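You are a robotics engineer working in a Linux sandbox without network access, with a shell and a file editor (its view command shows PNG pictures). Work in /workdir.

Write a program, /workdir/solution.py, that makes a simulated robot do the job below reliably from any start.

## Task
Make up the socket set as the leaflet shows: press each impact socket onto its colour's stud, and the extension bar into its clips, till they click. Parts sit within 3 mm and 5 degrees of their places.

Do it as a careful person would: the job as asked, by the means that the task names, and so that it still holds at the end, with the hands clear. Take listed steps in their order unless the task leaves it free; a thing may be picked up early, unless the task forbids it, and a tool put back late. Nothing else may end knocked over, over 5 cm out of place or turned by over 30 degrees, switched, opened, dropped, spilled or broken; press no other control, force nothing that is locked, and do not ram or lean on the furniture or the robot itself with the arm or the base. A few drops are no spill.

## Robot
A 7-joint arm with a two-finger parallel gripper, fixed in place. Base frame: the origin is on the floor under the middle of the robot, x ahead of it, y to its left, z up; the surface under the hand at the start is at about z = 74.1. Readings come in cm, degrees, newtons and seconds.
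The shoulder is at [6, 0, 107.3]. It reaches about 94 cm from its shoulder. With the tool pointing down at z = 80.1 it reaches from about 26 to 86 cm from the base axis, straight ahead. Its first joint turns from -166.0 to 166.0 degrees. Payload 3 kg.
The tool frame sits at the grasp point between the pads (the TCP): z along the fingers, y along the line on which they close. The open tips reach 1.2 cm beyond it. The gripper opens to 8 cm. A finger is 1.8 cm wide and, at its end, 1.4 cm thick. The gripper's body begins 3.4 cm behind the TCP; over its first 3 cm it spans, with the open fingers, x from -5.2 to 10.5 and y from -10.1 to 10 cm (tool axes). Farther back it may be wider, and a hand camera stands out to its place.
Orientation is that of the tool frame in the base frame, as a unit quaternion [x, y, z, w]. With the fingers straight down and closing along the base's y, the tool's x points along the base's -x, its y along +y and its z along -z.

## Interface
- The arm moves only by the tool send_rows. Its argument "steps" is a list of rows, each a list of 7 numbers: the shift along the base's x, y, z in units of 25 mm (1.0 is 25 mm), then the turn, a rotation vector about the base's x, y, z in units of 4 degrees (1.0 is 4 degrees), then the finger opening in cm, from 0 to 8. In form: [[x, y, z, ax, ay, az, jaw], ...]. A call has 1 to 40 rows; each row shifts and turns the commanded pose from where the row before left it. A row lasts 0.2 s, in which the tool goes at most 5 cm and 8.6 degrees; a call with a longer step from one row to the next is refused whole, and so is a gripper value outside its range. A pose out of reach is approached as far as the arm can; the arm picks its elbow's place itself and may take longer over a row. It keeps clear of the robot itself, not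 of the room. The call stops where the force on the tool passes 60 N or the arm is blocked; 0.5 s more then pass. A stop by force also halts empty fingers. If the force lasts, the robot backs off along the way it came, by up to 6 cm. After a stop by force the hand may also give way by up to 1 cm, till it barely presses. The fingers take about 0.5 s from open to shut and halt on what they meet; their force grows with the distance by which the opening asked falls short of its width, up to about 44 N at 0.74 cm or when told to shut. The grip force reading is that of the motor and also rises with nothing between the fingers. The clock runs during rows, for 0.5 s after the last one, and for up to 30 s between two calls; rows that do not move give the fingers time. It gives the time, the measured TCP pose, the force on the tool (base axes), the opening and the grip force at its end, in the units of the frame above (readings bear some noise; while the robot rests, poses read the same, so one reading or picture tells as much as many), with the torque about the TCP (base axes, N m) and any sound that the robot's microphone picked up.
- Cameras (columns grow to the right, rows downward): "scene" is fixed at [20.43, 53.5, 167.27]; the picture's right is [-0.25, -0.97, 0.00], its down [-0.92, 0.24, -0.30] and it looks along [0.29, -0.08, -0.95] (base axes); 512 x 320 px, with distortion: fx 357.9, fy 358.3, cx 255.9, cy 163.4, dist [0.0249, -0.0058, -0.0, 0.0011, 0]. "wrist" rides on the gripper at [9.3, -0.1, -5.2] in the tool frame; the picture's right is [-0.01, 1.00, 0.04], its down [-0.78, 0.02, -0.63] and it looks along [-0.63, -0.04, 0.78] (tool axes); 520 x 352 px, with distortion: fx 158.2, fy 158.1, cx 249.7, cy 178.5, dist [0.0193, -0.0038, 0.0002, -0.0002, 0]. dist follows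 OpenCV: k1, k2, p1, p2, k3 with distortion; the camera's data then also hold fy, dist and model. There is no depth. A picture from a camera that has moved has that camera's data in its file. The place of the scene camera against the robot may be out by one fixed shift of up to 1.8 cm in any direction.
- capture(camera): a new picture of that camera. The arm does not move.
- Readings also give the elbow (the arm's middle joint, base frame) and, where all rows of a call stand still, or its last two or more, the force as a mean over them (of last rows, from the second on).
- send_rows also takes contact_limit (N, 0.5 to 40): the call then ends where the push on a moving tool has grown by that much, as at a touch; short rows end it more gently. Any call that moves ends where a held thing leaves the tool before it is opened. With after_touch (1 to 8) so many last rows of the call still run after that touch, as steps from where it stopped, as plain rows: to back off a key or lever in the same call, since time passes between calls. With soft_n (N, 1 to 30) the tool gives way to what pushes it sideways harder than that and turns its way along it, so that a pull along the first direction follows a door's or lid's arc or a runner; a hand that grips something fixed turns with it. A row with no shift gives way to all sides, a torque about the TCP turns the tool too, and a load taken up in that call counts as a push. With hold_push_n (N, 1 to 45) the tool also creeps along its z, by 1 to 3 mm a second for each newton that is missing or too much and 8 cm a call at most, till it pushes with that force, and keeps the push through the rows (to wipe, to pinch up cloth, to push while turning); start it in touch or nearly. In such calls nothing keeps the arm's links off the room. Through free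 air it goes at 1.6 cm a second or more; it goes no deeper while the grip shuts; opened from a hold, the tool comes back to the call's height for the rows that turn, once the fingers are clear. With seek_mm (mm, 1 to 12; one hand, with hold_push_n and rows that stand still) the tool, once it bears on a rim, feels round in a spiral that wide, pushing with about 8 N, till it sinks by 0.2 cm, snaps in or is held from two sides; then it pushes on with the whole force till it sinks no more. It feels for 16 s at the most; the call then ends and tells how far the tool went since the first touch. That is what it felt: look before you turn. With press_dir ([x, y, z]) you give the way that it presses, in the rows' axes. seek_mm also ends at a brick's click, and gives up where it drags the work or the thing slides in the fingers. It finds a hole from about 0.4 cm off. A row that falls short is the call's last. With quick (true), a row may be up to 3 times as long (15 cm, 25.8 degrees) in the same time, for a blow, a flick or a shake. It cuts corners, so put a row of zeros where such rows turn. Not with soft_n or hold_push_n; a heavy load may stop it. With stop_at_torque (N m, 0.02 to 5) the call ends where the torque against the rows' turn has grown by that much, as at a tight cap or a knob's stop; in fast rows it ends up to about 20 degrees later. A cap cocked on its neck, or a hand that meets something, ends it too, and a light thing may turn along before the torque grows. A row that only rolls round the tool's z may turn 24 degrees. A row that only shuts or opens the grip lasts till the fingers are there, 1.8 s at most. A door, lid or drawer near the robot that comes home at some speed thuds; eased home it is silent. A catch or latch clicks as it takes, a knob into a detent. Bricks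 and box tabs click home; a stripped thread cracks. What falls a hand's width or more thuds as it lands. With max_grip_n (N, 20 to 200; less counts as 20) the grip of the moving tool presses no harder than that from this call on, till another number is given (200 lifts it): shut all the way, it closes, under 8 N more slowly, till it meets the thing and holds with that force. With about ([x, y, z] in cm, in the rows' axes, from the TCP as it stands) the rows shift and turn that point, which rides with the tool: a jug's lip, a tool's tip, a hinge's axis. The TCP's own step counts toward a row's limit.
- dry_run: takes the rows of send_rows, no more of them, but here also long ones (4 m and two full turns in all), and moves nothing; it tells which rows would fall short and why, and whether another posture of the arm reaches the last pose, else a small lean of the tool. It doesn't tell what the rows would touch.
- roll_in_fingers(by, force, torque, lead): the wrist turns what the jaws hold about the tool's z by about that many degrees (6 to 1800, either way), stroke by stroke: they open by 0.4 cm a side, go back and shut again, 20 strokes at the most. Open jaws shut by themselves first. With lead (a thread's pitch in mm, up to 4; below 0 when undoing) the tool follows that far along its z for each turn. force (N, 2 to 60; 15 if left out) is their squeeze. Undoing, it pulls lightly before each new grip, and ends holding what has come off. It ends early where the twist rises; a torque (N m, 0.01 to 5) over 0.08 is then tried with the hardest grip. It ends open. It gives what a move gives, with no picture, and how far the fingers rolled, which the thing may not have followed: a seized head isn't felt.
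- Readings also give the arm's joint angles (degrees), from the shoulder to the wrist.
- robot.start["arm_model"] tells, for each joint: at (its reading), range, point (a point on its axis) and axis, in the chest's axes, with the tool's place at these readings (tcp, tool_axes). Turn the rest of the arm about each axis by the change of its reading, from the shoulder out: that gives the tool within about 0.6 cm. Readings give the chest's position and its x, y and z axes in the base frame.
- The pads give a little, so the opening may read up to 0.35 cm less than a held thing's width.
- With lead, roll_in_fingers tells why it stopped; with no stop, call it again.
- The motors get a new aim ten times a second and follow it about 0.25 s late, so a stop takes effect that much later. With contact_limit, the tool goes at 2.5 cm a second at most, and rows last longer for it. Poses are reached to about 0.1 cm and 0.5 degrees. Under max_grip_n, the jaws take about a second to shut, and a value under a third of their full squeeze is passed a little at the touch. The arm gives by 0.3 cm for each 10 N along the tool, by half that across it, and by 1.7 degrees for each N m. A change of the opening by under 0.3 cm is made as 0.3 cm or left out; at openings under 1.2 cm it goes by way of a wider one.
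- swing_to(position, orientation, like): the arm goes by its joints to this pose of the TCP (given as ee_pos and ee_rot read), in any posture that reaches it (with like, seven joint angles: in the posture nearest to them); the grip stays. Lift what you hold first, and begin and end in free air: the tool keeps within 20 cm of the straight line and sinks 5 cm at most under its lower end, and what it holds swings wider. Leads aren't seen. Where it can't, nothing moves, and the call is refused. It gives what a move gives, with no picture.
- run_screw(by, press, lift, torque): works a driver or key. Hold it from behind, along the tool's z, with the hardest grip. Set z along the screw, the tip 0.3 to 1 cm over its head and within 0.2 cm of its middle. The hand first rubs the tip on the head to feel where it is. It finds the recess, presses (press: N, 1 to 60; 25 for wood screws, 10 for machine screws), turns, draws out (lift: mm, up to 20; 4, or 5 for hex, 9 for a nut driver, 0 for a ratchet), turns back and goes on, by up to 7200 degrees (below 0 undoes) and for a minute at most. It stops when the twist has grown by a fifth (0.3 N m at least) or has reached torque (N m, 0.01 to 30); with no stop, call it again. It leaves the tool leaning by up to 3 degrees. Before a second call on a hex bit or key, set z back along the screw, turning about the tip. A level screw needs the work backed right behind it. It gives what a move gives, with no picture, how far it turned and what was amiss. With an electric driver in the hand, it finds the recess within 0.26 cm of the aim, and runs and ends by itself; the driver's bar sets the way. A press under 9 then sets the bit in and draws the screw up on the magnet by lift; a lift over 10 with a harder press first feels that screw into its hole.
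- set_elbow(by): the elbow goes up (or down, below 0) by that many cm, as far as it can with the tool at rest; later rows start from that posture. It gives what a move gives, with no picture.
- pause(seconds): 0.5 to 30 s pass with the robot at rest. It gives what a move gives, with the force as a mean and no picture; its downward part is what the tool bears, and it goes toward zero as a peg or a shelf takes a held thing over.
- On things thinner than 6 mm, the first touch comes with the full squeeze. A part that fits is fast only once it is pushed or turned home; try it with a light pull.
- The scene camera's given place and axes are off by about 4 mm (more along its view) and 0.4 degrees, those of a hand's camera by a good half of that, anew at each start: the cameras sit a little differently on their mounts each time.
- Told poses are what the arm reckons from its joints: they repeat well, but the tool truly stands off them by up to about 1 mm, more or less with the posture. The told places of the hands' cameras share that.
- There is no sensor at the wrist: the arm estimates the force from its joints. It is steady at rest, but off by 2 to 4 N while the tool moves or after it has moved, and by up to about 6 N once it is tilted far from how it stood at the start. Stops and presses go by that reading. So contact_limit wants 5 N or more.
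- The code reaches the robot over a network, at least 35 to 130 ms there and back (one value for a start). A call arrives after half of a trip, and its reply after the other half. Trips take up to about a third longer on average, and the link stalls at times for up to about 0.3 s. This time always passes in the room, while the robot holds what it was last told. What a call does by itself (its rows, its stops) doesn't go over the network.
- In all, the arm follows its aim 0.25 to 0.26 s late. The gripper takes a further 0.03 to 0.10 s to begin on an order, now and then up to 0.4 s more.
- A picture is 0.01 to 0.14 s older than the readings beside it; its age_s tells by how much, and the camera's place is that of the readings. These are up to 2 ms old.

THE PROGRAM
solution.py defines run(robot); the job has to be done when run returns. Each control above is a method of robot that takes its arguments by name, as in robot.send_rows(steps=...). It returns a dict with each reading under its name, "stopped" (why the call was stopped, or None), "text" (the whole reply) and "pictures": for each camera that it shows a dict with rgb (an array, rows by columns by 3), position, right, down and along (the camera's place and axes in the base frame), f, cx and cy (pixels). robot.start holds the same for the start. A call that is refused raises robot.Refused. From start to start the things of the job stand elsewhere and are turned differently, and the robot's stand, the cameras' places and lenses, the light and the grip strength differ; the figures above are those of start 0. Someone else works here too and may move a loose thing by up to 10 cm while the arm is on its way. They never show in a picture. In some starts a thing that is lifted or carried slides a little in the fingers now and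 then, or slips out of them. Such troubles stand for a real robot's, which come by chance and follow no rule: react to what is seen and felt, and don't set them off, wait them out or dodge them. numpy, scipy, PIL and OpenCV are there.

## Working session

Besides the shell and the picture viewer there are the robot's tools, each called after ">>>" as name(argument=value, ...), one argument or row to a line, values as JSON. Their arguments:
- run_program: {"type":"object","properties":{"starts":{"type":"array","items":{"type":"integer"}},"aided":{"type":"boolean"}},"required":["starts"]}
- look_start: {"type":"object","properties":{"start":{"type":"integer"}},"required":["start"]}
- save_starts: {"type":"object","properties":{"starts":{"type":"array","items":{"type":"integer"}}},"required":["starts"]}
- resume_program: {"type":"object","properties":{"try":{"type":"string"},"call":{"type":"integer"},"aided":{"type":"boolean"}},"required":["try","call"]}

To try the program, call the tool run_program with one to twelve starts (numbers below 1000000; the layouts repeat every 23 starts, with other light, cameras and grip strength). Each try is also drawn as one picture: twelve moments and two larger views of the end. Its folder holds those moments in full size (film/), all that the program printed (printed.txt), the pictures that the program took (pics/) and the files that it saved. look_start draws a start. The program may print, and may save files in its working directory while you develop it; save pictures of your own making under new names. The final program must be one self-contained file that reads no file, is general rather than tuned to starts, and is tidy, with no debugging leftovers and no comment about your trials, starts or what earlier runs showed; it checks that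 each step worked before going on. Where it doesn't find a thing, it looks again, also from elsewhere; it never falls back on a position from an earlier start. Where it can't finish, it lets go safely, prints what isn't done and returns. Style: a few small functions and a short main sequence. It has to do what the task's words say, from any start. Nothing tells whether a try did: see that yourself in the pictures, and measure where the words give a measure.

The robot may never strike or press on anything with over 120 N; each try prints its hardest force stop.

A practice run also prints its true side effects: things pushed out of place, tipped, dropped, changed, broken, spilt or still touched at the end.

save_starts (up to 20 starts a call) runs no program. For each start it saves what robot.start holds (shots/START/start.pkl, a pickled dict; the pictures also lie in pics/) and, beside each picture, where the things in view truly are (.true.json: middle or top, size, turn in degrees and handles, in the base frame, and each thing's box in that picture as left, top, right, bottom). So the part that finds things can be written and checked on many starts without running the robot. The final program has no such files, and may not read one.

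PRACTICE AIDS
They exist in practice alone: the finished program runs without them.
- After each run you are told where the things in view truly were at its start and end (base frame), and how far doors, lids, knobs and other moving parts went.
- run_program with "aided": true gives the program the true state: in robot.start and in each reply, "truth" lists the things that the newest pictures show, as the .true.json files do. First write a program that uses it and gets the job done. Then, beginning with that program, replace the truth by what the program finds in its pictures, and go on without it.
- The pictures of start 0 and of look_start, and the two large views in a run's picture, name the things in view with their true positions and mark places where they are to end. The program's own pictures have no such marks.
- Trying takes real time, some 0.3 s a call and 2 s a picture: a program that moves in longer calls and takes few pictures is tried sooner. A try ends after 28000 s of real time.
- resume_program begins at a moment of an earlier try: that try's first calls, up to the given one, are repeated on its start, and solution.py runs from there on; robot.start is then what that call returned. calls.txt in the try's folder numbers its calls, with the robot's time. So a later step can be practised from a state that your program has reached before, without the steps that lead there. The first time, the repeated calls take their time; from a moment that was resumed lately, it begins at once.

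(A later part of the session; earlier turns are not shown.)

```bash
cd /workdir && ls -la . src dev runs | head -120
```

```text
.:
total 72
drwxr-xr-x  9 agent agent  4096 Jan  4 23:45 .
drwxr-xr-x 22 root  root   4096 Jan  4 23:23 ..
drwxr-xr-x  2 agent agent  4096 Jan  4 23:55 dev
drwxr-xr-x  2 agent agent  4096 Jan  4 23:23 pics
drwxr-xr-x 33 agent agent  4096 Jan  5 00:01 runs
drwxr-xr-x 42 agent agent  4096 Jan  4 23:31 shots
-rw-r--r--  1 agent agent 32513 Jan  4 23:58 solution.py
drwxr-xr-x  2 agent agent  4096 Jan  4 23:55 src
drwxr-xr-x  3 agent agent  4096 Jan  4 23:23 start0
drwxr-xr-x  2 agent agent  4096 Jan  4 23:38 v

dev:
total 76
drwxr-xr-x 2 agent agent  4096 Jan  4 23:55 .
drwxr-xr-x 9 agent agent  4096 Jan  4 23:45 ..
-rw-r--r-- 1 agent agent  1267 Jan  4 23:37 base.py
-rwxr-xr-x 1 agent agent   407 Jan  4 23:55 build.sh
-rw-r--r-- 1 agent agent  1037 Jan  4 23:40 cam.py
-rw-r--r-- 1 agent agent  3818 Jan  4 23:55 collect.py
-rw-r--r-- 1 agent agent   769 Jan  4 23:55 fake.py
-rw-r--r-- 1 agent agent 28695 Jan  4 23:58 lib.py
-rw-r--r-- 1 agent agent   581 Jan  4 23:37 mont.py
-rw-r--r-- 1 agent agent  2877 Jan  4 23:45 t_holder.py
-rw-r--r-- 1 agent agent  3716 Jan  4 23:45 t_meas.py
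-rw-r--r-- 1 agent agent   348 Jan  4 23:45 x28.pkl

runs:
total 132
drwxr-xr-x 33 agent agent 4096 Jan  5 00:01 .
drwxr-xr-x  9 agent agent 4096 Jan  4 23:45 ..
drwxr-xr-x  3 agent agent 4096 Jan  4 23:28 002_start1
drwxr-xr-x  4 agent agent 4096 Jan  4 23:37 004_start0
drwxr-xr-x  4 agent agent 4096 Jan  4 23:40 005_start28
drwxr-xr-x  4 agent agent 4096 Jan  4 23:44 006_start9
drwxr-xr-x  4 agent agent 4096 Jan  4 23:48 007_start28
drwxr-xr-x  4 agent agent 4096 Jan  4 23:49 008_start28
drwxr-xr-x  4 agent agent 4096 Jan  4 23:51 009_start28
drwxr-xr-x  4 agent agent 4096 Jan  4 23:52 010_start28
drwxr-xr-x  4 agent agent 4096 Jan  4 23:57 011_start5
drwxr-xr-x  4 agent agent 4096 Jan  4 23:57 011_start8
drwxr-xr-x  4 agent agent 4096 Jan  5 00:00 012_start0
drwxr-xr-x  4 agent agent 4096 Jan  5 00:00 012_start1
drwxr-xr-x  4 agent agent 4096 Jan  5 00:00 012_start10
drwxr-xr-x  4 agent agent 4096 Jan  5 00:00 012_start11
drwxr-xr-x  4 agent agent 4096 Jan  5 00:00 012_start12
drwxr-xr-x  4 agent agent 4096 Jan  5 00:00 012_start2
drwxr-xr-x  4 agent agent 4096 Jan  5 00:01 012_start3
drwxr-xr-x  4 agent agent 4096 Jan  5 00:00 012_start4
drwxr-xr-x  4 agent agent 4096 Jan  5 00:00 012_start6
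drwxr-xr-x  4 agent agent 4096 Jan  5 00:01 012_start7
drwxr-xr-x  4 agent agent 4096 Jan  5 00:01 012_start9
drwxr-xr-x  4 agent agent 4096 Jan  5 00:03 013_start13
drwxr-xr-x  4 agent agent 4096 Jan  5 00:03 013_start14
drwxr-xr-x  4 agent agent 4096 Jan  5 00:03 013_start15
drwxr-xr-x  4 agent agent 4096 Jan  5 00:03 013_start16
drwxr-xr-x  4 agent agent 4096 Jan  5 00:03 013_start17
drwxr-xr-x  4 agent agent 4096 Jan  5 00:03 013_start18
drwxr-xr-x  4 agent agent 4096 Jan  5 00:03 013_start19
drwxr-xr-x  4 agent agent 4096 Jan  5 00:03 013_start20
drwxr-xr-x  4 agent agent 4096 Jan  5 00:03 013_start21
drwxr-xr-x  4 agent agent 4096 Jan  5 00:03 013_start22

src:
total 48
drwxr-xr-x 2 agent agent 4096 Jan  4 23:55 .
drwxr-xr-x 9 agent agent 4096 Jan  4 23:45 ..
-rw-r--r-- 1 agent agent  419 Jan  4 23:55 00_head.py
-rw-r--r-- 1 agent agent 1756 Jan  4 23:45 10_geometry.py
-rw-r--r-- 1 agent agent 3426 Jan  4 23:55 20_kit.py
-rw-r--r-- 1 agent agent 6912 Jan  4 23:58 30_arm.py
-rw-r--r-- 1 agent agent 2690 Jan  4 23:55 40_view.py
-rw-r--r-- 1 agent agent 3516 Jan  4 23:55 60_bench.py
-rw-r--r-- 1 agent agent 9964 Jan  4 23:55 70_plan.py
```

```bash
cd /workdir && cat src/00_head.py src/10_geometry.py src/20_kit.py src/30_arm.py
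```

```text
"""Make up the socket set: each socket onto its colour's stud, then the bar into its clips."""
from collections import namedtuple
from itertools import product

import cv2
import numpy as np
from numpy.linalg import inv
from scipy import ndimage
from scipy.optimize import least_squares
from scipy.spatial.transform import Rotation


class CannotFinish(Exception):
    """The job cannot go on; the message says why."""
# ---------------------------------------------------------------- geometry
# Poses are 4 x 4 matrices; lengths are in cm and angles in degrees.

X, Y, Z = np.eye(3)


def norm(v):
    return np.linalg.norm(v, axis=-1)


def unit(v):
    return v / np.maximum(norm(v), 1e-9)[..., None]


def angle(a, b):
    return np.degrees(np.arccos(np.clip(np.sum(unit(a) * unit(b), -1), -1, 1)))


def heading(v):
    return np.degrees(np.arctan2(v[..., 1], v[..., 0]))


def wrap(degrees, period=360):
    return (degrees + period / 2) % period - period / 2


def ring(degrees):
    """Level unit vectors with these headings."""
    a = np.radians(degrees)
    return np.stack([np.cos(a), np.sin(a), np.zeros_like(a)], -1)


def ramp(value, zero, one):
    return np.clip((value - zero) / (one - zero), 0, 1)


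def shift(offset):
    pose = np.eye(4)
    pose[:3, 3] = offset
    return pose


def turn(rotvec):
    pose = np.eye(4)
    pose[:3, :3] = cv2.Rodrigues(np.radians(np.asarray(rotvec, float)))[0]
    return pose


def turn_of(pose):
    return Rotation.from_matrix(pose[..., :3, :3]).as_rotvec(degrees=True)


def lean(start, end):
    """The shortest turn that takes one direction to another."""
    return turn(unit(np.cross(start, end)) * angle(start, end))


def frame(origin, z, x=Z):
    """The pose with this z axis whose x axis is nearest to the given one."""
    z = unit(z)
    y = np.cross(z, x)
    y = unit(y if norm(y) > 1e-6 else np.cross(z, X))
    pose = shift(origin)
    pose[:3, :3] = np.column_stack([np.cross(y, z), y, z])
    return pose


def apply(pose, points):
    return points @ pose[:3, :3].T + pose[:3, 3]


def grid(xs, ys, zs):
    return np.stack(np.meshgrid(xs, ys, zs, indexing="ij"), -1).reshape(-1, 3).astype(float)
# ---------------------------------------------------------------- the kit
# Nominal measures; the kit's actual scale is measured on the holder. The holder's frame
# lies in the middle of its top, x along the rows, y toward the row of large sockets.

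SOCKETS = {  # in the leaflet's order: radius, length, stud's x and y, colour (white = 1)
    "24 mm socket": (1.74, 4.0, -2.9, 5.4, (0.16, 0.62, 0.25)),
    "22 mm socket": (1.61, 3.8, -8.7, 5.4, (1.00, 0.45, 0.08)),
    "30 mm socket": (2.16, 4.0, 8.7, 5.4, (1.00, 0.45, 0.68)),
    "27 mm socket": (1.95, 4.0, 2.9, 5.4, (0.45, 0.18, 0.65)),
    "17 mm socket": (1.28, 3.8, -2.9, -0.4, (1.00, 0.78, 0.10)),
    "15 mm socket": (1.25, 3.8, -8.7, -0.4, (1.00, 1.00, 1.00)),
    "21 mm socket": (1.54, 3.8, 8.7, -0.4, (0.12, 0.34, 0.80)),
    "19 mm socket": (1.40, 3.8, 2.9, -0.4, (0.80, 0.14, 0.12)),
}
DISC_MARGIN = 0.3  # a stud's coloured disc is this much wider than its socket
PLATE = np.array([23.7, 16.8, 1.45])
STUD_HEIGHT = 1.3
BOARD_HEIGHT = 0.92
BAND = (0.02, 0.34)  # a socket's coloured band, in socket lengths from its middle
BAR_SECTIONS = [(1.2, -7.0, -4.6), (0.8, -4.6, 5.7), (0.66, 5.7, 7.0)]  # radius, from, to
BAR_SEAT = np.array([0, -5.8, 1.6])
HOLDER_BOXES = ([((0, 0, -PLATE[2] / 2), PLATE / 2)]  # middles and half sizes
                + [((x, -5.8, 1.1), (0.6, 1.3, 1.1)) for x in (-2.5, 2.5)]
                + [((x, y, 0), (0.65, 0.65, STUD_HEIGHT)) for _, _, x, y, _ in SOCKETS.values()])


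def solid_gap(*gaps):
    """Signed distance from a solid, given the distances from its crossed slabs."""
    outside = np.sqrt(sum(np.maximum(gap, 0) ** 2 for gap in gaps))
    return outside + np.minimum(np.maximum.reduce(gaps), 0)


class Part:
    """A socket or the bar. Its frame lies in its middle: z points away from the end with
    the square hole, x at one of that hole's flats."""

    def __init__(self, name, sections, seat, colour=None):
        self.name, self.sections, self.seat, self.colour = name, sections, seat, colour
        self.is_socket = colour is not None
        self.radius, self.length = sections[:, 0].max(), 2 * sections[-1, 2]
        self.pose = None  # where it was last seen closely
        self.leads = []  # (score, pose) of glimpses that are still to be checked
        self.failed_grasps = []
        self.clicked = False

    def gap(self, pose, points):
        local = apply(inv(pose), points)
        out, z = norm(local[..., :2]), local[..., 2]
        return np.minimum.reduce([solid_gap(out - radius, np.maximum(low - z, z - high))
                                  for radius, low, high in self.sections])

    def hull(self):
        return np.vstack([radius * ring(np.arange(0, 360, 30)) + z * Z
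                          for radius, low, high in self.sections for z in np.linspace(low, high, 4)])

    def rest_height(self, axis):
        """How high its middle is over its lowest point."""
        return max(radius * norm(axis[:2]) - min(low * axis[2], high * axis[2])
                   for radius, low, high in self.sections)


def make_parts(scale):
    sockets = [Part(name, scale * np.array([(radius, -length / 2, length / 2)]),
                    shift(scale * np.array([x, y, length / 2])), np.array(colour))
               for name, (radius, length, x, y, colour) in SOCKETS.items()]
    return sockets + [Part("extension bar", scale * np.array(BAR_SECTIONS), frame(scale * BAR_SEAT, X))]
# ---------------------------------------------------------------- the arm

DOWN = np.diag([-1.0, 1.0, -1.0, 1.0])
OPEN = 8.0
Posture = namedtuple("Posture", "elbow wrist hinge slack twist roll")


def finger_points(jaw, side):
    """Points on one finger, in the tool frame."""
    return np.vstack([grid([-half, 0, half], side * (jaw / 2 + np.array([0, thick])), [z])
                      for z, half, thick in ((1.2, 0.87, 1.4), (0.3, 0.88, 1.65), (-0.6, 0.9, 1.95),
                                             (-1.6, 1.0, 2.3), (-2.7, 1.05, 2.65))])


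def body_points(lens):
    """Points on the gripper's body, its camera and the last link, in the tool frame."""
    across = np.linspace(-10.1, 10.1, 13)
    return np.vstack([grid([-2.0, 0, 2.0], across, [-3.4]),
                      grid([-5.25, 4.0], across, [-4.65, -9.0]),
                      grid([-2.5, 0, 2.5], [-10.4, 10.4], [-6.0, -9.5]),
                      grid([5.5, 7.0], [-1.5, 1.5], [-5.5]),
                      grid([-8.3], [-3, 0, 3], [-13.0, -16.0]),
                      lens + grid([-1.2, 0.45], [-1.8, 0, 1.8], [-0.05]),
                      lens + grid([1.5], [-1.8, 0, 1.8], [-1.8, -4.0])]
                     + [5 * ring(np.arange(0, 360, 30)) - z * Z for z in (12, 16, 20, 25)])


class Arm:
    """Moves the tool, and knows what the arm can reach."""

    def __init__(self, robot):
        self.robot = robot
        model = robot.start["arm_model"]
        point, axis = np.array(model["point"]), np.array(model["axis"])
        self.shoulder = point[0] + robot.start["chest position"]
        self.upper, self.fore = norm(point[3] - point[0]), norm(point[4] - point[3])
        self.skew = np.radians(angle(point[4] - point[3], axis[4]))
        self.hand_length = (model["tcp"] - point[4]) @ axis[6]
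        self.crank = norm(np.cross(model["tcp"] - point[4], axis[6]))
        self.roll_range = np.array(model["range"][6])
        self.jaw, self.clicks = OPEN, 0
        self.read(robot.start)
        self.aim = self.pose

    def read(self, reply):
        self.pose = shift(reply["ee_pos"])
        self.pose[:3, :3] = Rotation.from_quat(reply["ee_rot"]).as_matrix()
        self.force, self.gap = np.array(reply["ft_force"]), reply["finger_gap"]
        self.joints = np.array(reply["joint angles"])
        self.clicks += any(sound in str(reply.get("heard")) for sound in ("snap", "click"))

    def posture(self, poses):
        """The arm's posture, elbow up, for each of these tool poses."""
        z = poses[..., :3, 2]
        wrist = top = poses[..., :3, 3] - self.hand_length * z - self.shoulder
        for _ in range(4):
            out, span = unit(wrist * [1, 1, 0]), np.clip(norm(wrist), 10, self.upper + self.fore - 1e-6)
            bend = np.arccos((span ** 2 + self.fore ** 2 - self.upper ** 2) / (2 * span * self.fore))
            slope = (np.arcsin(unit(wrist)[..., 2]) - bend)[..., None]
            forearm = out * np.cos(slope - self.skew) + Z * np.sin(slope - self.skew)
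            left, hinge = np.cross(Z, out), np.cross(forearm, z)
            hinge = hinge * np.sign(np.sum(hinge * left, -1))[..., None] + 0.05 * left
            crank = unit(np.cross(z, hinge))
            wrist, hinge = top - self.crank * crank, np.cross(crank, z)
        elbow = wrist - self.fore * (out * np.cos(slope) + Z * np.sin(slope))
        roll = np.degrees(np.arctan2(*(np.sum(hinge * poses[..., :3, i], -1) for i in (0, 1))))
        middle = self.roll_range.mean()
        return Posture(elbow + self.shoulder, wrist + self.shoulder, hinge,
                       self.upper + self.fore - norm(wrist), angle(hinge, left), middle + wrap(roll - middle))

    def strain(self, poses):
        """A cost that grows toward the limits of the arm and is infinite beyond them."""
        posture = self.posture(poses)
        spare_roll = np.minimum(posture.roll - self.roll_range[0], self.roll_range[1] - posture.roll)
        cost = (4 * ramp(posture.slack, 2.5, 0) ** 2 + 4 * ramp(posture.slack, 38, 48)
                + 2 * ramp(spare_roll, 25, 8) + 4 * ramp(posture.twist, 55, 90))
        return np.where((posture.slack < 0.05) | (posture.slack > 48) | (spare_roll < 8), np.inf, cost)

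    def polar(self, pose):
        """Bearing, distance, height, sideways and inward lean, and spin of a tool pose."""
        offset = pose[:3, 3] - self.shoulder
        local = turn(-heading(offset) * Z) @ pose
        tilt = lean(-Z, local[:3, 2])
        roll = self.posture(pose).roll
        spin = wrap(heading((inv(tilt) @ local @ DOWN)[:3, 0]) + roll) - roll
        return np.array([heading(offset), norm(offset[:2]), pose[2, 3], *turn_of(tilt)[:2], spin])

    def from_polar(self, bearing, distance, height, sideways, inward, spin):
        return (shift(self.shoulder * [1, 1, 0]) @ turn(bearing * Z) @ shift([distance, 0, height])
                @ turn([sideways, inward, 0]) @ turn(spin * Z) @ DOWN)

    def path(self, goals, step=4.5):
        """One pose a row through the goals: round the base, and within the wrist's range."""
        poses = [self.aim]
        for goal in goals:
            start, end = self.polar(poses[-1]), self.polar(goal)
            change = end - start
            way = norm(np.array([np.radians(change[0]) * max(start[1], end[1]), *change[1:3]]))
            tilt = np.radians(max(norm(start[3:5]), norm(end[3:5])))
            swing = np.hypot(change[0] + change[5], norm(change[3:5]) + tilt * abs(change[0]))
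            rows = int(np.ceil(max(way / step, swing / 7.5, 1)))
            pace = np.array([0.5] + [1.0] * (rows - 1) + [0.5] if step > 1 and rows > 1 else [1.0] * rows)
            poses += [self.from_polar(*(start + share * change)) for share in np.cumsum(pace) / rows]
        return poses[1:]

    def follow(self, poses, free=True, **options):
        """Send one row for each pose; tells whether the tool went the whole way. After a move
        that ends in free air, the reckoned aim is drawn toward the measured pose."""
        for first in range(0, len(poses), 40):
            chunk = poses[first:first + 40]
            rows = [np.r_[(b - a)[:3, 3] / 2.5, turn_of(b @ inv(a)) / 4, self.jaw].tolist()
                    for a, b in zip([self.aim] + chunk, chunk)]
            reply = self.robot.send_rows(steps=rows, **options)
            self.read(reply)
            if reply["stopped"] or "out of reach" in reply["text"]:
                self.aim = self.pose
                return False
            self.aim = chunk[-1]
        if free:
            error = inv(self.aim) @ self.pose
            self.aim = self.aim @ shift(0.4 * error[:3, 3]) @ turn(0.4 * turn_of(error))
        return True

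    def move(self, goal, step=2.0, **options):
        return self.follow(self.path([goal], step), **options)

    def set_jaw(self, opening):
        self.jaw = float(min(opening, OPEN))
        self.follow([self.aim] * 2, free=False)
```

```bash
cd /workdir && cat src/40_view.py src/60_bench.py src/70_plan.py
```

```text
# ---------------------------------------------------------------- pictures


class Camera:
    """What is learnt about a camera: its white, and the errors of its told data
    (shift, turn, and shift of the picture's centre)."""

    def __init__(self):
        self.white = np.full(3, 200.0)
        self.error = np.zeros(8)


class View:
    """One picture, with the means to go between it and the base frame."""

    def __init__(self, picture, camera):
        self.camera, self.rgb = camera, picture["rgb"].astype(np.float32)
        self.told = frame(picture["position"], np.array(picture["along"]), np.array(picture["right"]))
        self.focal = np.array([picture["f"], picture.get("fy", picture["f"])])
        self.centre = np.array([picture["cx"], picture["cy"]]) - 0.5
        self.distortion = np.array(picture.get("dist", np.zeros(5)), float)

    @property
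    def pose(self):
        return self.told @ shift(self.camera.error[:3]) @ turn(self.camera.error[3:6])

    @property
    def eye(self):
        return apply(self.told, self.camera.error[:3])

    def project(self, points):
        local = apply(inv(self.pose), points)
        x, y = (local[..., i] / np.maximum(local[..., 2], 0.01) for i in (0, 1))
        k1, k2, p1, p2, k3 = self.distortion
        r = np.minimum(x * x + y * y, 7.0)
        gain = 1 + r * (k1 + r * (k2 + r * k3)) + 2 * np.clip(p1 * y + p2 * x, -0.1, 0.1)
        flat = np.stack([x * gain + p2 * r, y * gain + p1 * r], -1)
        return flat * self.focal + self.centre + self.camera.error[6:]

    def cover(self, points):
        """A mask of what the convex hull of these points covers."""
        corners = np.clip(self.project(points), -5000, 5000).round().astype(np.int32)
        mask = np.zeros(self.rgb.shape[:2], np.uint8)
        return cv2.fillConvexPoly(mask, cv2.convexHull(corners), 1) > 0

    def blank_hand(self, tool, jaw):
        """Mark the pixels that show the gripper itself as unknown."""
        for side in (-1, 1):
            finger = finger_points(jaw, side)
            for piece in (finger[:18], np.vstack([finger[12:], finger[-6:] - Z])):
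                self.rgb[self.cover(apply(tool, piece))] = np.nan
        self.rgb[self.cover(apply(tool, grid([2.0], np.linspace(-11, 11, 9), [-3.4, -9])))] = np.nan


def sample(image, pixels):
    """The image's values at these pixels; NaN outside of it."""
    flat = pixels.reshape(-1, 2).astype(np.float32)
    rows = np.resize(flat, (len(flat) // 1024 + 1, 1024, 2))
    values = cv2.remap(image, rows, None, cv2.INTER_LINEAR, borderValue=(np.nan,) * 4)
    return values.reshape(-1, *image.shape[2:])[:len(flat)].reshape(pixels.shape[:-1] + image.shape[2:])
# ---------------------------------------------------------------- the bench

CELL = 0.4
MAP_CORNER = np.array([-20.0, -110.0])
MAP_SHAPE = (350, 550)
CLUTTER_HEIGHT = 6.0
BARRIER_LEAN = 19.0  # a leaflet's face leans back by this much


class Bench:
    """What is known of the table and of the things on it."""

    def __init__(self, holder, scale):
        self.holder, self.scale = holder, scale
        self.table = holder[2, 3] - scale * PLATE[2]
        self.parts = make_parts(scale)
        self.cells = grid(*(corner + CELL * np.arange(n) for corner, n in zip(MAP_CORNER, MAP_SHAPE)),
                          [self.table]).reshape(*MAP_SHAPE, 3)
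        self.bare, self.boards, self.clutter = np.zeros((3, *MAP_SHAPE), bool)
        self.board_distance = self.clutter_distance = np.full(MAP_SHAPE, 99, np.float32)
        self.barriers = []  # (pose at the middle of the foot with x inward, half width)

    def read_map(self, layer, points):
        return np.nan_to_num(sample(layer, ((points[..., :2] - MAP_CORNER) / CELL)[..., ::-1]), nan=99)

    def barrier_gap(self, points):
        gap = np.full(points.shape[:-1], 99.0)
        for pose, half_width in self.barriers:
            local = apply(inv(pose), points)
            front = -local @ turn(BARRIER_LEAN * Y)[:3, 0]
            gap = np.minimum(gap, solid_gap(front, abs(local[..., 1]) - half_width, local[..., 2] - 30))
        return gap

    def clutter_gap(self, points):
        return solid_gap(self.read_map(self.clutter_distance, points), points[..., 2] - self.table - CLUTTER_HEIGHT)

    def holder_gap(self, points):
        local = apply(inv(self.holder), points) / self.scale
        return self.scale * np.minimum.reduce([solid_gap(*np.moveaxis(abs(local - middle) - half, -1, 0))
                                               for middle, half in HOLDER_BOXES])

    def gap(self, points, without=None):
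        """Distance of each point from the nearest known thing."""
        height = points[..., 2] - self.table
        boards = solid_gap(self.read_map(self.board_distance, points), height - self.scale * BOARD_HEIGHT)
        gap = np.minimum.reduce([height, boards, self.barrier_gap(points)])
        near = (height < 12) & (norm(points - self.holder[:3, 3]) < 22)
        gap[near] = np.minimum(gap[near], self.holder_gap(points[near]))
        for part in self.parts:
            if part is not without and part.pose is not None:
                near = norm(points - part.pose[:3, 3]) < part.length / 2 + 8
                gap[near] = np.minimum(gap[near], part.gap(part.pose, points[near]))
        return gap

    def free_spot(self, part, shoulder):
        """A place on bare table, well within reach, with room for the hand round it."""
        free = self.bare & (self.holder_gap(self.cells) > 0)
        for other in self.parts:
            if other.pose is not None:
                under = norm((self.cells - other.pose[:3, 3])[..., :2]) < other.length / 2 + 1.5
                free = free | (under & ~self.boards) if other is part else free & ~under
        room = np.minimum(ndimage.distance_transform_edt(free) * CELL, self.holder_gap(self.cells))
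        distance = norm((self.cells - shoulder)[..., :2])
        merit = (np.minimum(room, 13) + np.minimum(room, part.length / 2 + 4) * 3
                 + np.minimum(self.barrier_gap(self.cells), 25)
                 - (distance - 54) ** 2 / 40 - norm(self.cells - self.holder[:3, 3]) / 15)
        return self.cells.reshape(-1, 3)[np.argmax(merit)]
# ---------------------------------------------------------------- planning

STANDOFF = 4.5  # the hand takes its last look from this far before a grasp
TRAVEL_HEIGHT = 7.2  # of the lowest point of hand and load over the table
Grasp = namedtuple("Grasp", "pose width jaw cost")


def crowding(job, poses, jaw, load=None):
    """A cost for each tool pose that grows as hand or wrist come near to anything but the load."""
    def gap(points):
        placed = points @ poses[:, :3, :3].transpose(0, 2, 1) + poses[:, None, :3, 3]
        return job.bench.gap(placed, load).min(1), job.bench.clutter_gap(placed).min(1)

    fingers, finger_clutter = gap(np.vstack([finger_points(jaw, -1), finger_points(jaw, 1)]))
    body, body_clutter = gap(job.body)
    posture = job.arm.posture(poses)
    back = unit(posture.elbow - posture.wrist)
    joints = np.stack([posture.wrist + aside * posture.hinge + along * back
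                       for aside, along in ((0, 0), (7.5, 0), (6, 8), (3, 16), (0, 24))], 1)
    wrist = job.bench.gap(joints, load).min(1) - 5.5
    cost = (3 * ramp(fingers, 0.6, 0) ** 2 + 6 * ramp(np.minimum(body, wrist), 1.8, 0) ** 2
            + 5 * ramp(np.minimum(finger_clutter, body_clutter), 0.8, -0.5))
    return np.where((fingers < 0.15) | (body < 0.4) | (wrist < 0.4), np.inf, cost)


def pose_cost(job, poses, jaw, load=None):
    poses = np.array(poses)
    cost = job.arm.strain(poses)
    reachable = np.isfinite(cost)
    if reachable.any():
        cost[reachable] += crowding(job, poses[reachable], jaw, load)
    return cost


def effort(arm, start, poses):
    """A small cost for turning the hand from one pose to each of the others."""
    poses = np.array(poses)
    roll = abs(arm.posture(poses).roll - arm.posture(start).roll)
    return (roll + 2 * angle(poses[:, :3, 2], start[:3, 2])) / 300


def plan_route(job, goal):
    """Rows to the goal: up, across and down, drawn in toward the base as far as tall things ask."""
    arm, bench = job.arm, job.bench
    jaw = max(arm.gap, arm.jaw)
    points = np.vstack([job.body, finger_points(jaw, -1), finger_points(jaw, 1)]
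                       + ([apply(job.grip, job.load.hull())] if job.load else []))
    ends = np.array([arm.polar(arm.aim), arm.polar(goal)])
    hang = max(-(points @ pose[2, :3]).min() for pose in [arm.aim] + arm.path([goal]))
    ends[:, 2] = np.maximum(ends[:, 2], bench.table + TRAVEL_HEIGHT + hang)
    routes = []
    for farthest, rise in ((np.inf, 0), (70, 0), (62, 0), (54, 0), (54, 6), (46, 6)):
        inner = ends + [0, 0, rise, 0, 0, 0]
        inner[:, 1] = np.minimum(inner[:, 1], farthest)
        stops = [arm.from_polar(*stop) for stop in (ends[0], *inner, ends[1])] + [goal]
        stops = [b for a, b in zip([arm.aim] + stops, stops) if not np.allclose(a, b)] or [goal]
        route = arm.path(stops, 3.5 if job.load else 4.5)
        room = min(bench.barrier_gap(apply(pose, points)).min() for pose in route)
        stretch = arm.posture(np.array(route)).slack.min()
        routes.append((len(route) / 100 - min(room, 2.5) - 5 * min(stretch, 0.3), route))
    return min(routes, key=lambda entry: entry[0])[1]


def plan_view(job, target, distance=17.0, unlike=(), spins=range(-90, 181, 45), slant=35.0):
    """A tool pose that shows the target well, and from another side than the views in `unlike`."""
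    arm = job.arm
    poses, costs = [], []
    for inward, nod, spin, aside, farther in product((0, -20, -40), (0, 25), spins, (12, 25, 36), (0, 4, 9, 16)):
        pose = arm.from_polar(heading(target - arm.shoulder), 0, 0, 0, inward, spin) @ turn(nod * Y)
        sight = (pose @ turn(-aside * Y))[:3, 2]
        pose[:3, 3] = target - (distance + farther) * sight - pose[:3, :3] @ job.lens
        poses.append(pose)
        costs.append(farther / 4 + abs(angle(sight, -Z) - slant) / 15 + abs(aside - 30) / 25
                     + sum(3 * ramp(angle(sight, target - view.eye), 45, 0) for view in unlike))
    costs = costs + pose_cost(job, poses, OPEN, job.load) + effort(arm, arm.aim, poses)
    costs += 6 * ramp(np.array(poses)[:, 2, 3] - job.bench.table, TRAVEL_HEIGHT + 1.5, TRAVEL_HEIGHT - 1)
    return poses[np.argmin(costs)] if np.isfinite(costs.min()) else None


def socket_grasps(part):
    """Yields (tool pose, width, cost): across the socket from all sides, and by its two ends."""
    upright = part.pose[2, 2] > 0.9
    base = part.pose if upright else frame(part.pose[:3, 3], part.pose[:3, 2])
    top = part.length / 2 - 0.7
    for around, slant, flip in product(range(0, 360, 15), (0, 15, 30, 40, 45, 50, 60, 75, 90, 110, 130, 140), (0, 180)):
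        side = base @ turn(around * Z)
        hand = turn(slant * Y) @ DOWN @ turn(flip * Z)
        if (side @ hand)[2, 2] > -0.58 or (slant == 0 and flip):
            continue
        along = top if slant <= 60 else -top if part.pose[2, 2] < -0.5 else 0
        for out in (0, 0.3, 0.6) if slant else (0,):
            yield side @ shift([out, 0, along]) @ hand, 2 * part.radius, out
    if abs(part.pose[2, 2]) < 0.5:
        for around, skew, flip, out in product(range(-50, 51, 10), (0, -20, 20), (90, -90), (0.1, 0.5)):
            hand = turn(skew * X) @ turn(around * Z) @ turn(90 * Y) @ DOWN @ turn(flip * Z)
            width = part.length + (0.6 if skew else 0)
            yield base @ shift(out * X) @ hand, width, 1.5 + out + abs(skew) / 5


def bar_grasps(part):
    """Yields (tool pose, width, cost): across the shaft, near its middle."""
    level = frame(part.pose[:3, 3], part.pose[:3, 2])
    roll = wrap(heading((inv(level) @ part.pose)[:3, 0]), 90)
    for around, slant, flip, along in product((roll, roll / 2, 0, -20, 20, -35, 35), range(50, 131, 20), (0, 180),
                                              (-0.3, -3.0, 2.5)):
        hand = turn(slant * Y) @ DOWN @ turn(flip * Z)
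        facing_hole = hand[2, 0] < 0
        cost = abs(around - roll) / 30 + abs(slant - 90) / 15 + abs(along) + (0 if facing_hole else 1.5)
        yield level @ turn(around * Z) @ shift([0.4, 0, along]) @ hand, 2 * part.sections[1, 0], cost


def rate_grasps(job, part):
    """The feasible grasps of the part where it lies, the cheapest first."""
    poses, widths, costs = map(np.array, zip(*(socket_grasps if part.is_socket else bar_grasps)(part)))
    costs = costs + effort(job.arm, job.arm.aim, poses)
    for failed in part.failed_grasps:
        costs += 4 * ramp(norm(turn_of(poses @ inv(failed))), 40, 0) * (norm((poses - failed)[:, :3, 3]) < 3)
    grasps = []
    for width, (play, price) in product(set(widths), ((1.6, 0), (0.8, 1))):
        same = widths == width
        total = costs[same] + price + pose_cost(job, poses[same], width + play)
        grasps += [Grasp(pose, width, width + play, cost) for pose, cost in zip(poses[same], total) if cost < np.inf]
    return sorted(grasps, key=lambda grasp: grasp.cost)


def seat_places(job, part, grip):
    """Yields (part pose, cost) for the four ways in which the part fits its seat."""
    if not part.is_socket and abs(inv(grip)[2, 3]) > 1.2:
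        return
    for quarter in range(0, 360, 90):
        place = job.bench.holder @ part.seat @ turn(quarter * Z)
        tilt = angle((place @ inv(grip))[:3, 2], -Z)
        if tilt < 25:
            yield place, tilt / 2.5 if part.is_socket else tilt / 10


def standing_places(job, part, grip):
    """Yields (part pose, cost) for standing a socket on the free spot; a slight lean rights itself."""
    slant = angle(grip[:3, 2], -Z)
    if not part.is_socket or slant > 56:
        return
    for spin, tip in product(range(0, 360, 30), (0, 6, 12) if slant > 25 else (0,)):
        place = turn(spin * Z) @ turn(tip * unit(np.cross(inv(grip)[:3, 2], -Z)))
        yield shift(job.spot + part.rest_height(place[:3, 2]) * Z) @ place, 7 + tip / 6


def lying_places(job, part, grip):
    """Yields (part pose, cost) for laying the part on the free spot, across the arm's direction."""
    axis = grip[:3, 2]
    if abs(axis[2]) > 0.8:
        return
    held = inv(frame(grip[:3, 3], axis, -Z)) @ grip
    for side, off in product((-90, 90), (0, -20, 20, -40, 40)):
        direction = ring(heading(job.spot - job.arm.shoulder) + side + off)
        place = frame(job.spot + part.radius * Z, direction)
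        next_grasp = place @ shift([0.6, 0, 1.2]) @ turn(45 * Y) @ DOWN
        sequel = min(pose_cost(job, [next_grasp], 4.0, part)[0], 12) if part.is_socket else 0
        yield place @ held, 15 + abs(off) / 40 + sequel / 2


def plan_place(job, part, grip, start, kinds):
    """The cheapest (cost, part pose, kind) at which the part, so gripped, can be put."""
    options = [(place, cost, kind) for kind in kinds for place, cost in kind(job, part, grip)]
    if not options:
        return np.inf, None, None
    places, costs, kinds = zip(*options)
    tools = np.array(places) @ inv(grip)
    width = part.length if abs(grip[1, 2]) > 0.7 else 2 * part.sections[len(part.sections) // 2, 0]
    costs = costs + pose_cost(job, tools, width + 0.8, part) + effort(job.arm, start, tools)
    best = np.argmin(costs)
    return costs[best], places[best], kinds[best]


def plan_grasp(job, part):
    """The grasp that brings the part to its seat, or else a step nearer to that; or None."""
    best, least, tried = None, np.inf, {}
    for grasp in rate_grasps(job, part):
        if grasp.cost >= least:
            break
        grip = inv(grasp.pose) @ part.pose
        family = tuple(np.round(grip[:3, 2], 1))
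        tried[family] = tried.get(family, 0) + 1
        if tried[family] > (3 if part.is_socket and grip[2, 2] > -0.9 else 30):
            continue
        before = pose_cost(job, [grasp.pose @ shift(-back * Z) for back in (1.5, 3, STANDOFF)], grasp.jaw)
        cost = grasp.cost + before.max() / 4 + plan_place(job, part, grip, grasp.pose, ALL_PLACES)[0]
        if cost < least:
            best, least = grasp, cost
    return best


ALL_PLACES = (seat_places, standing_places, lying_places)
```

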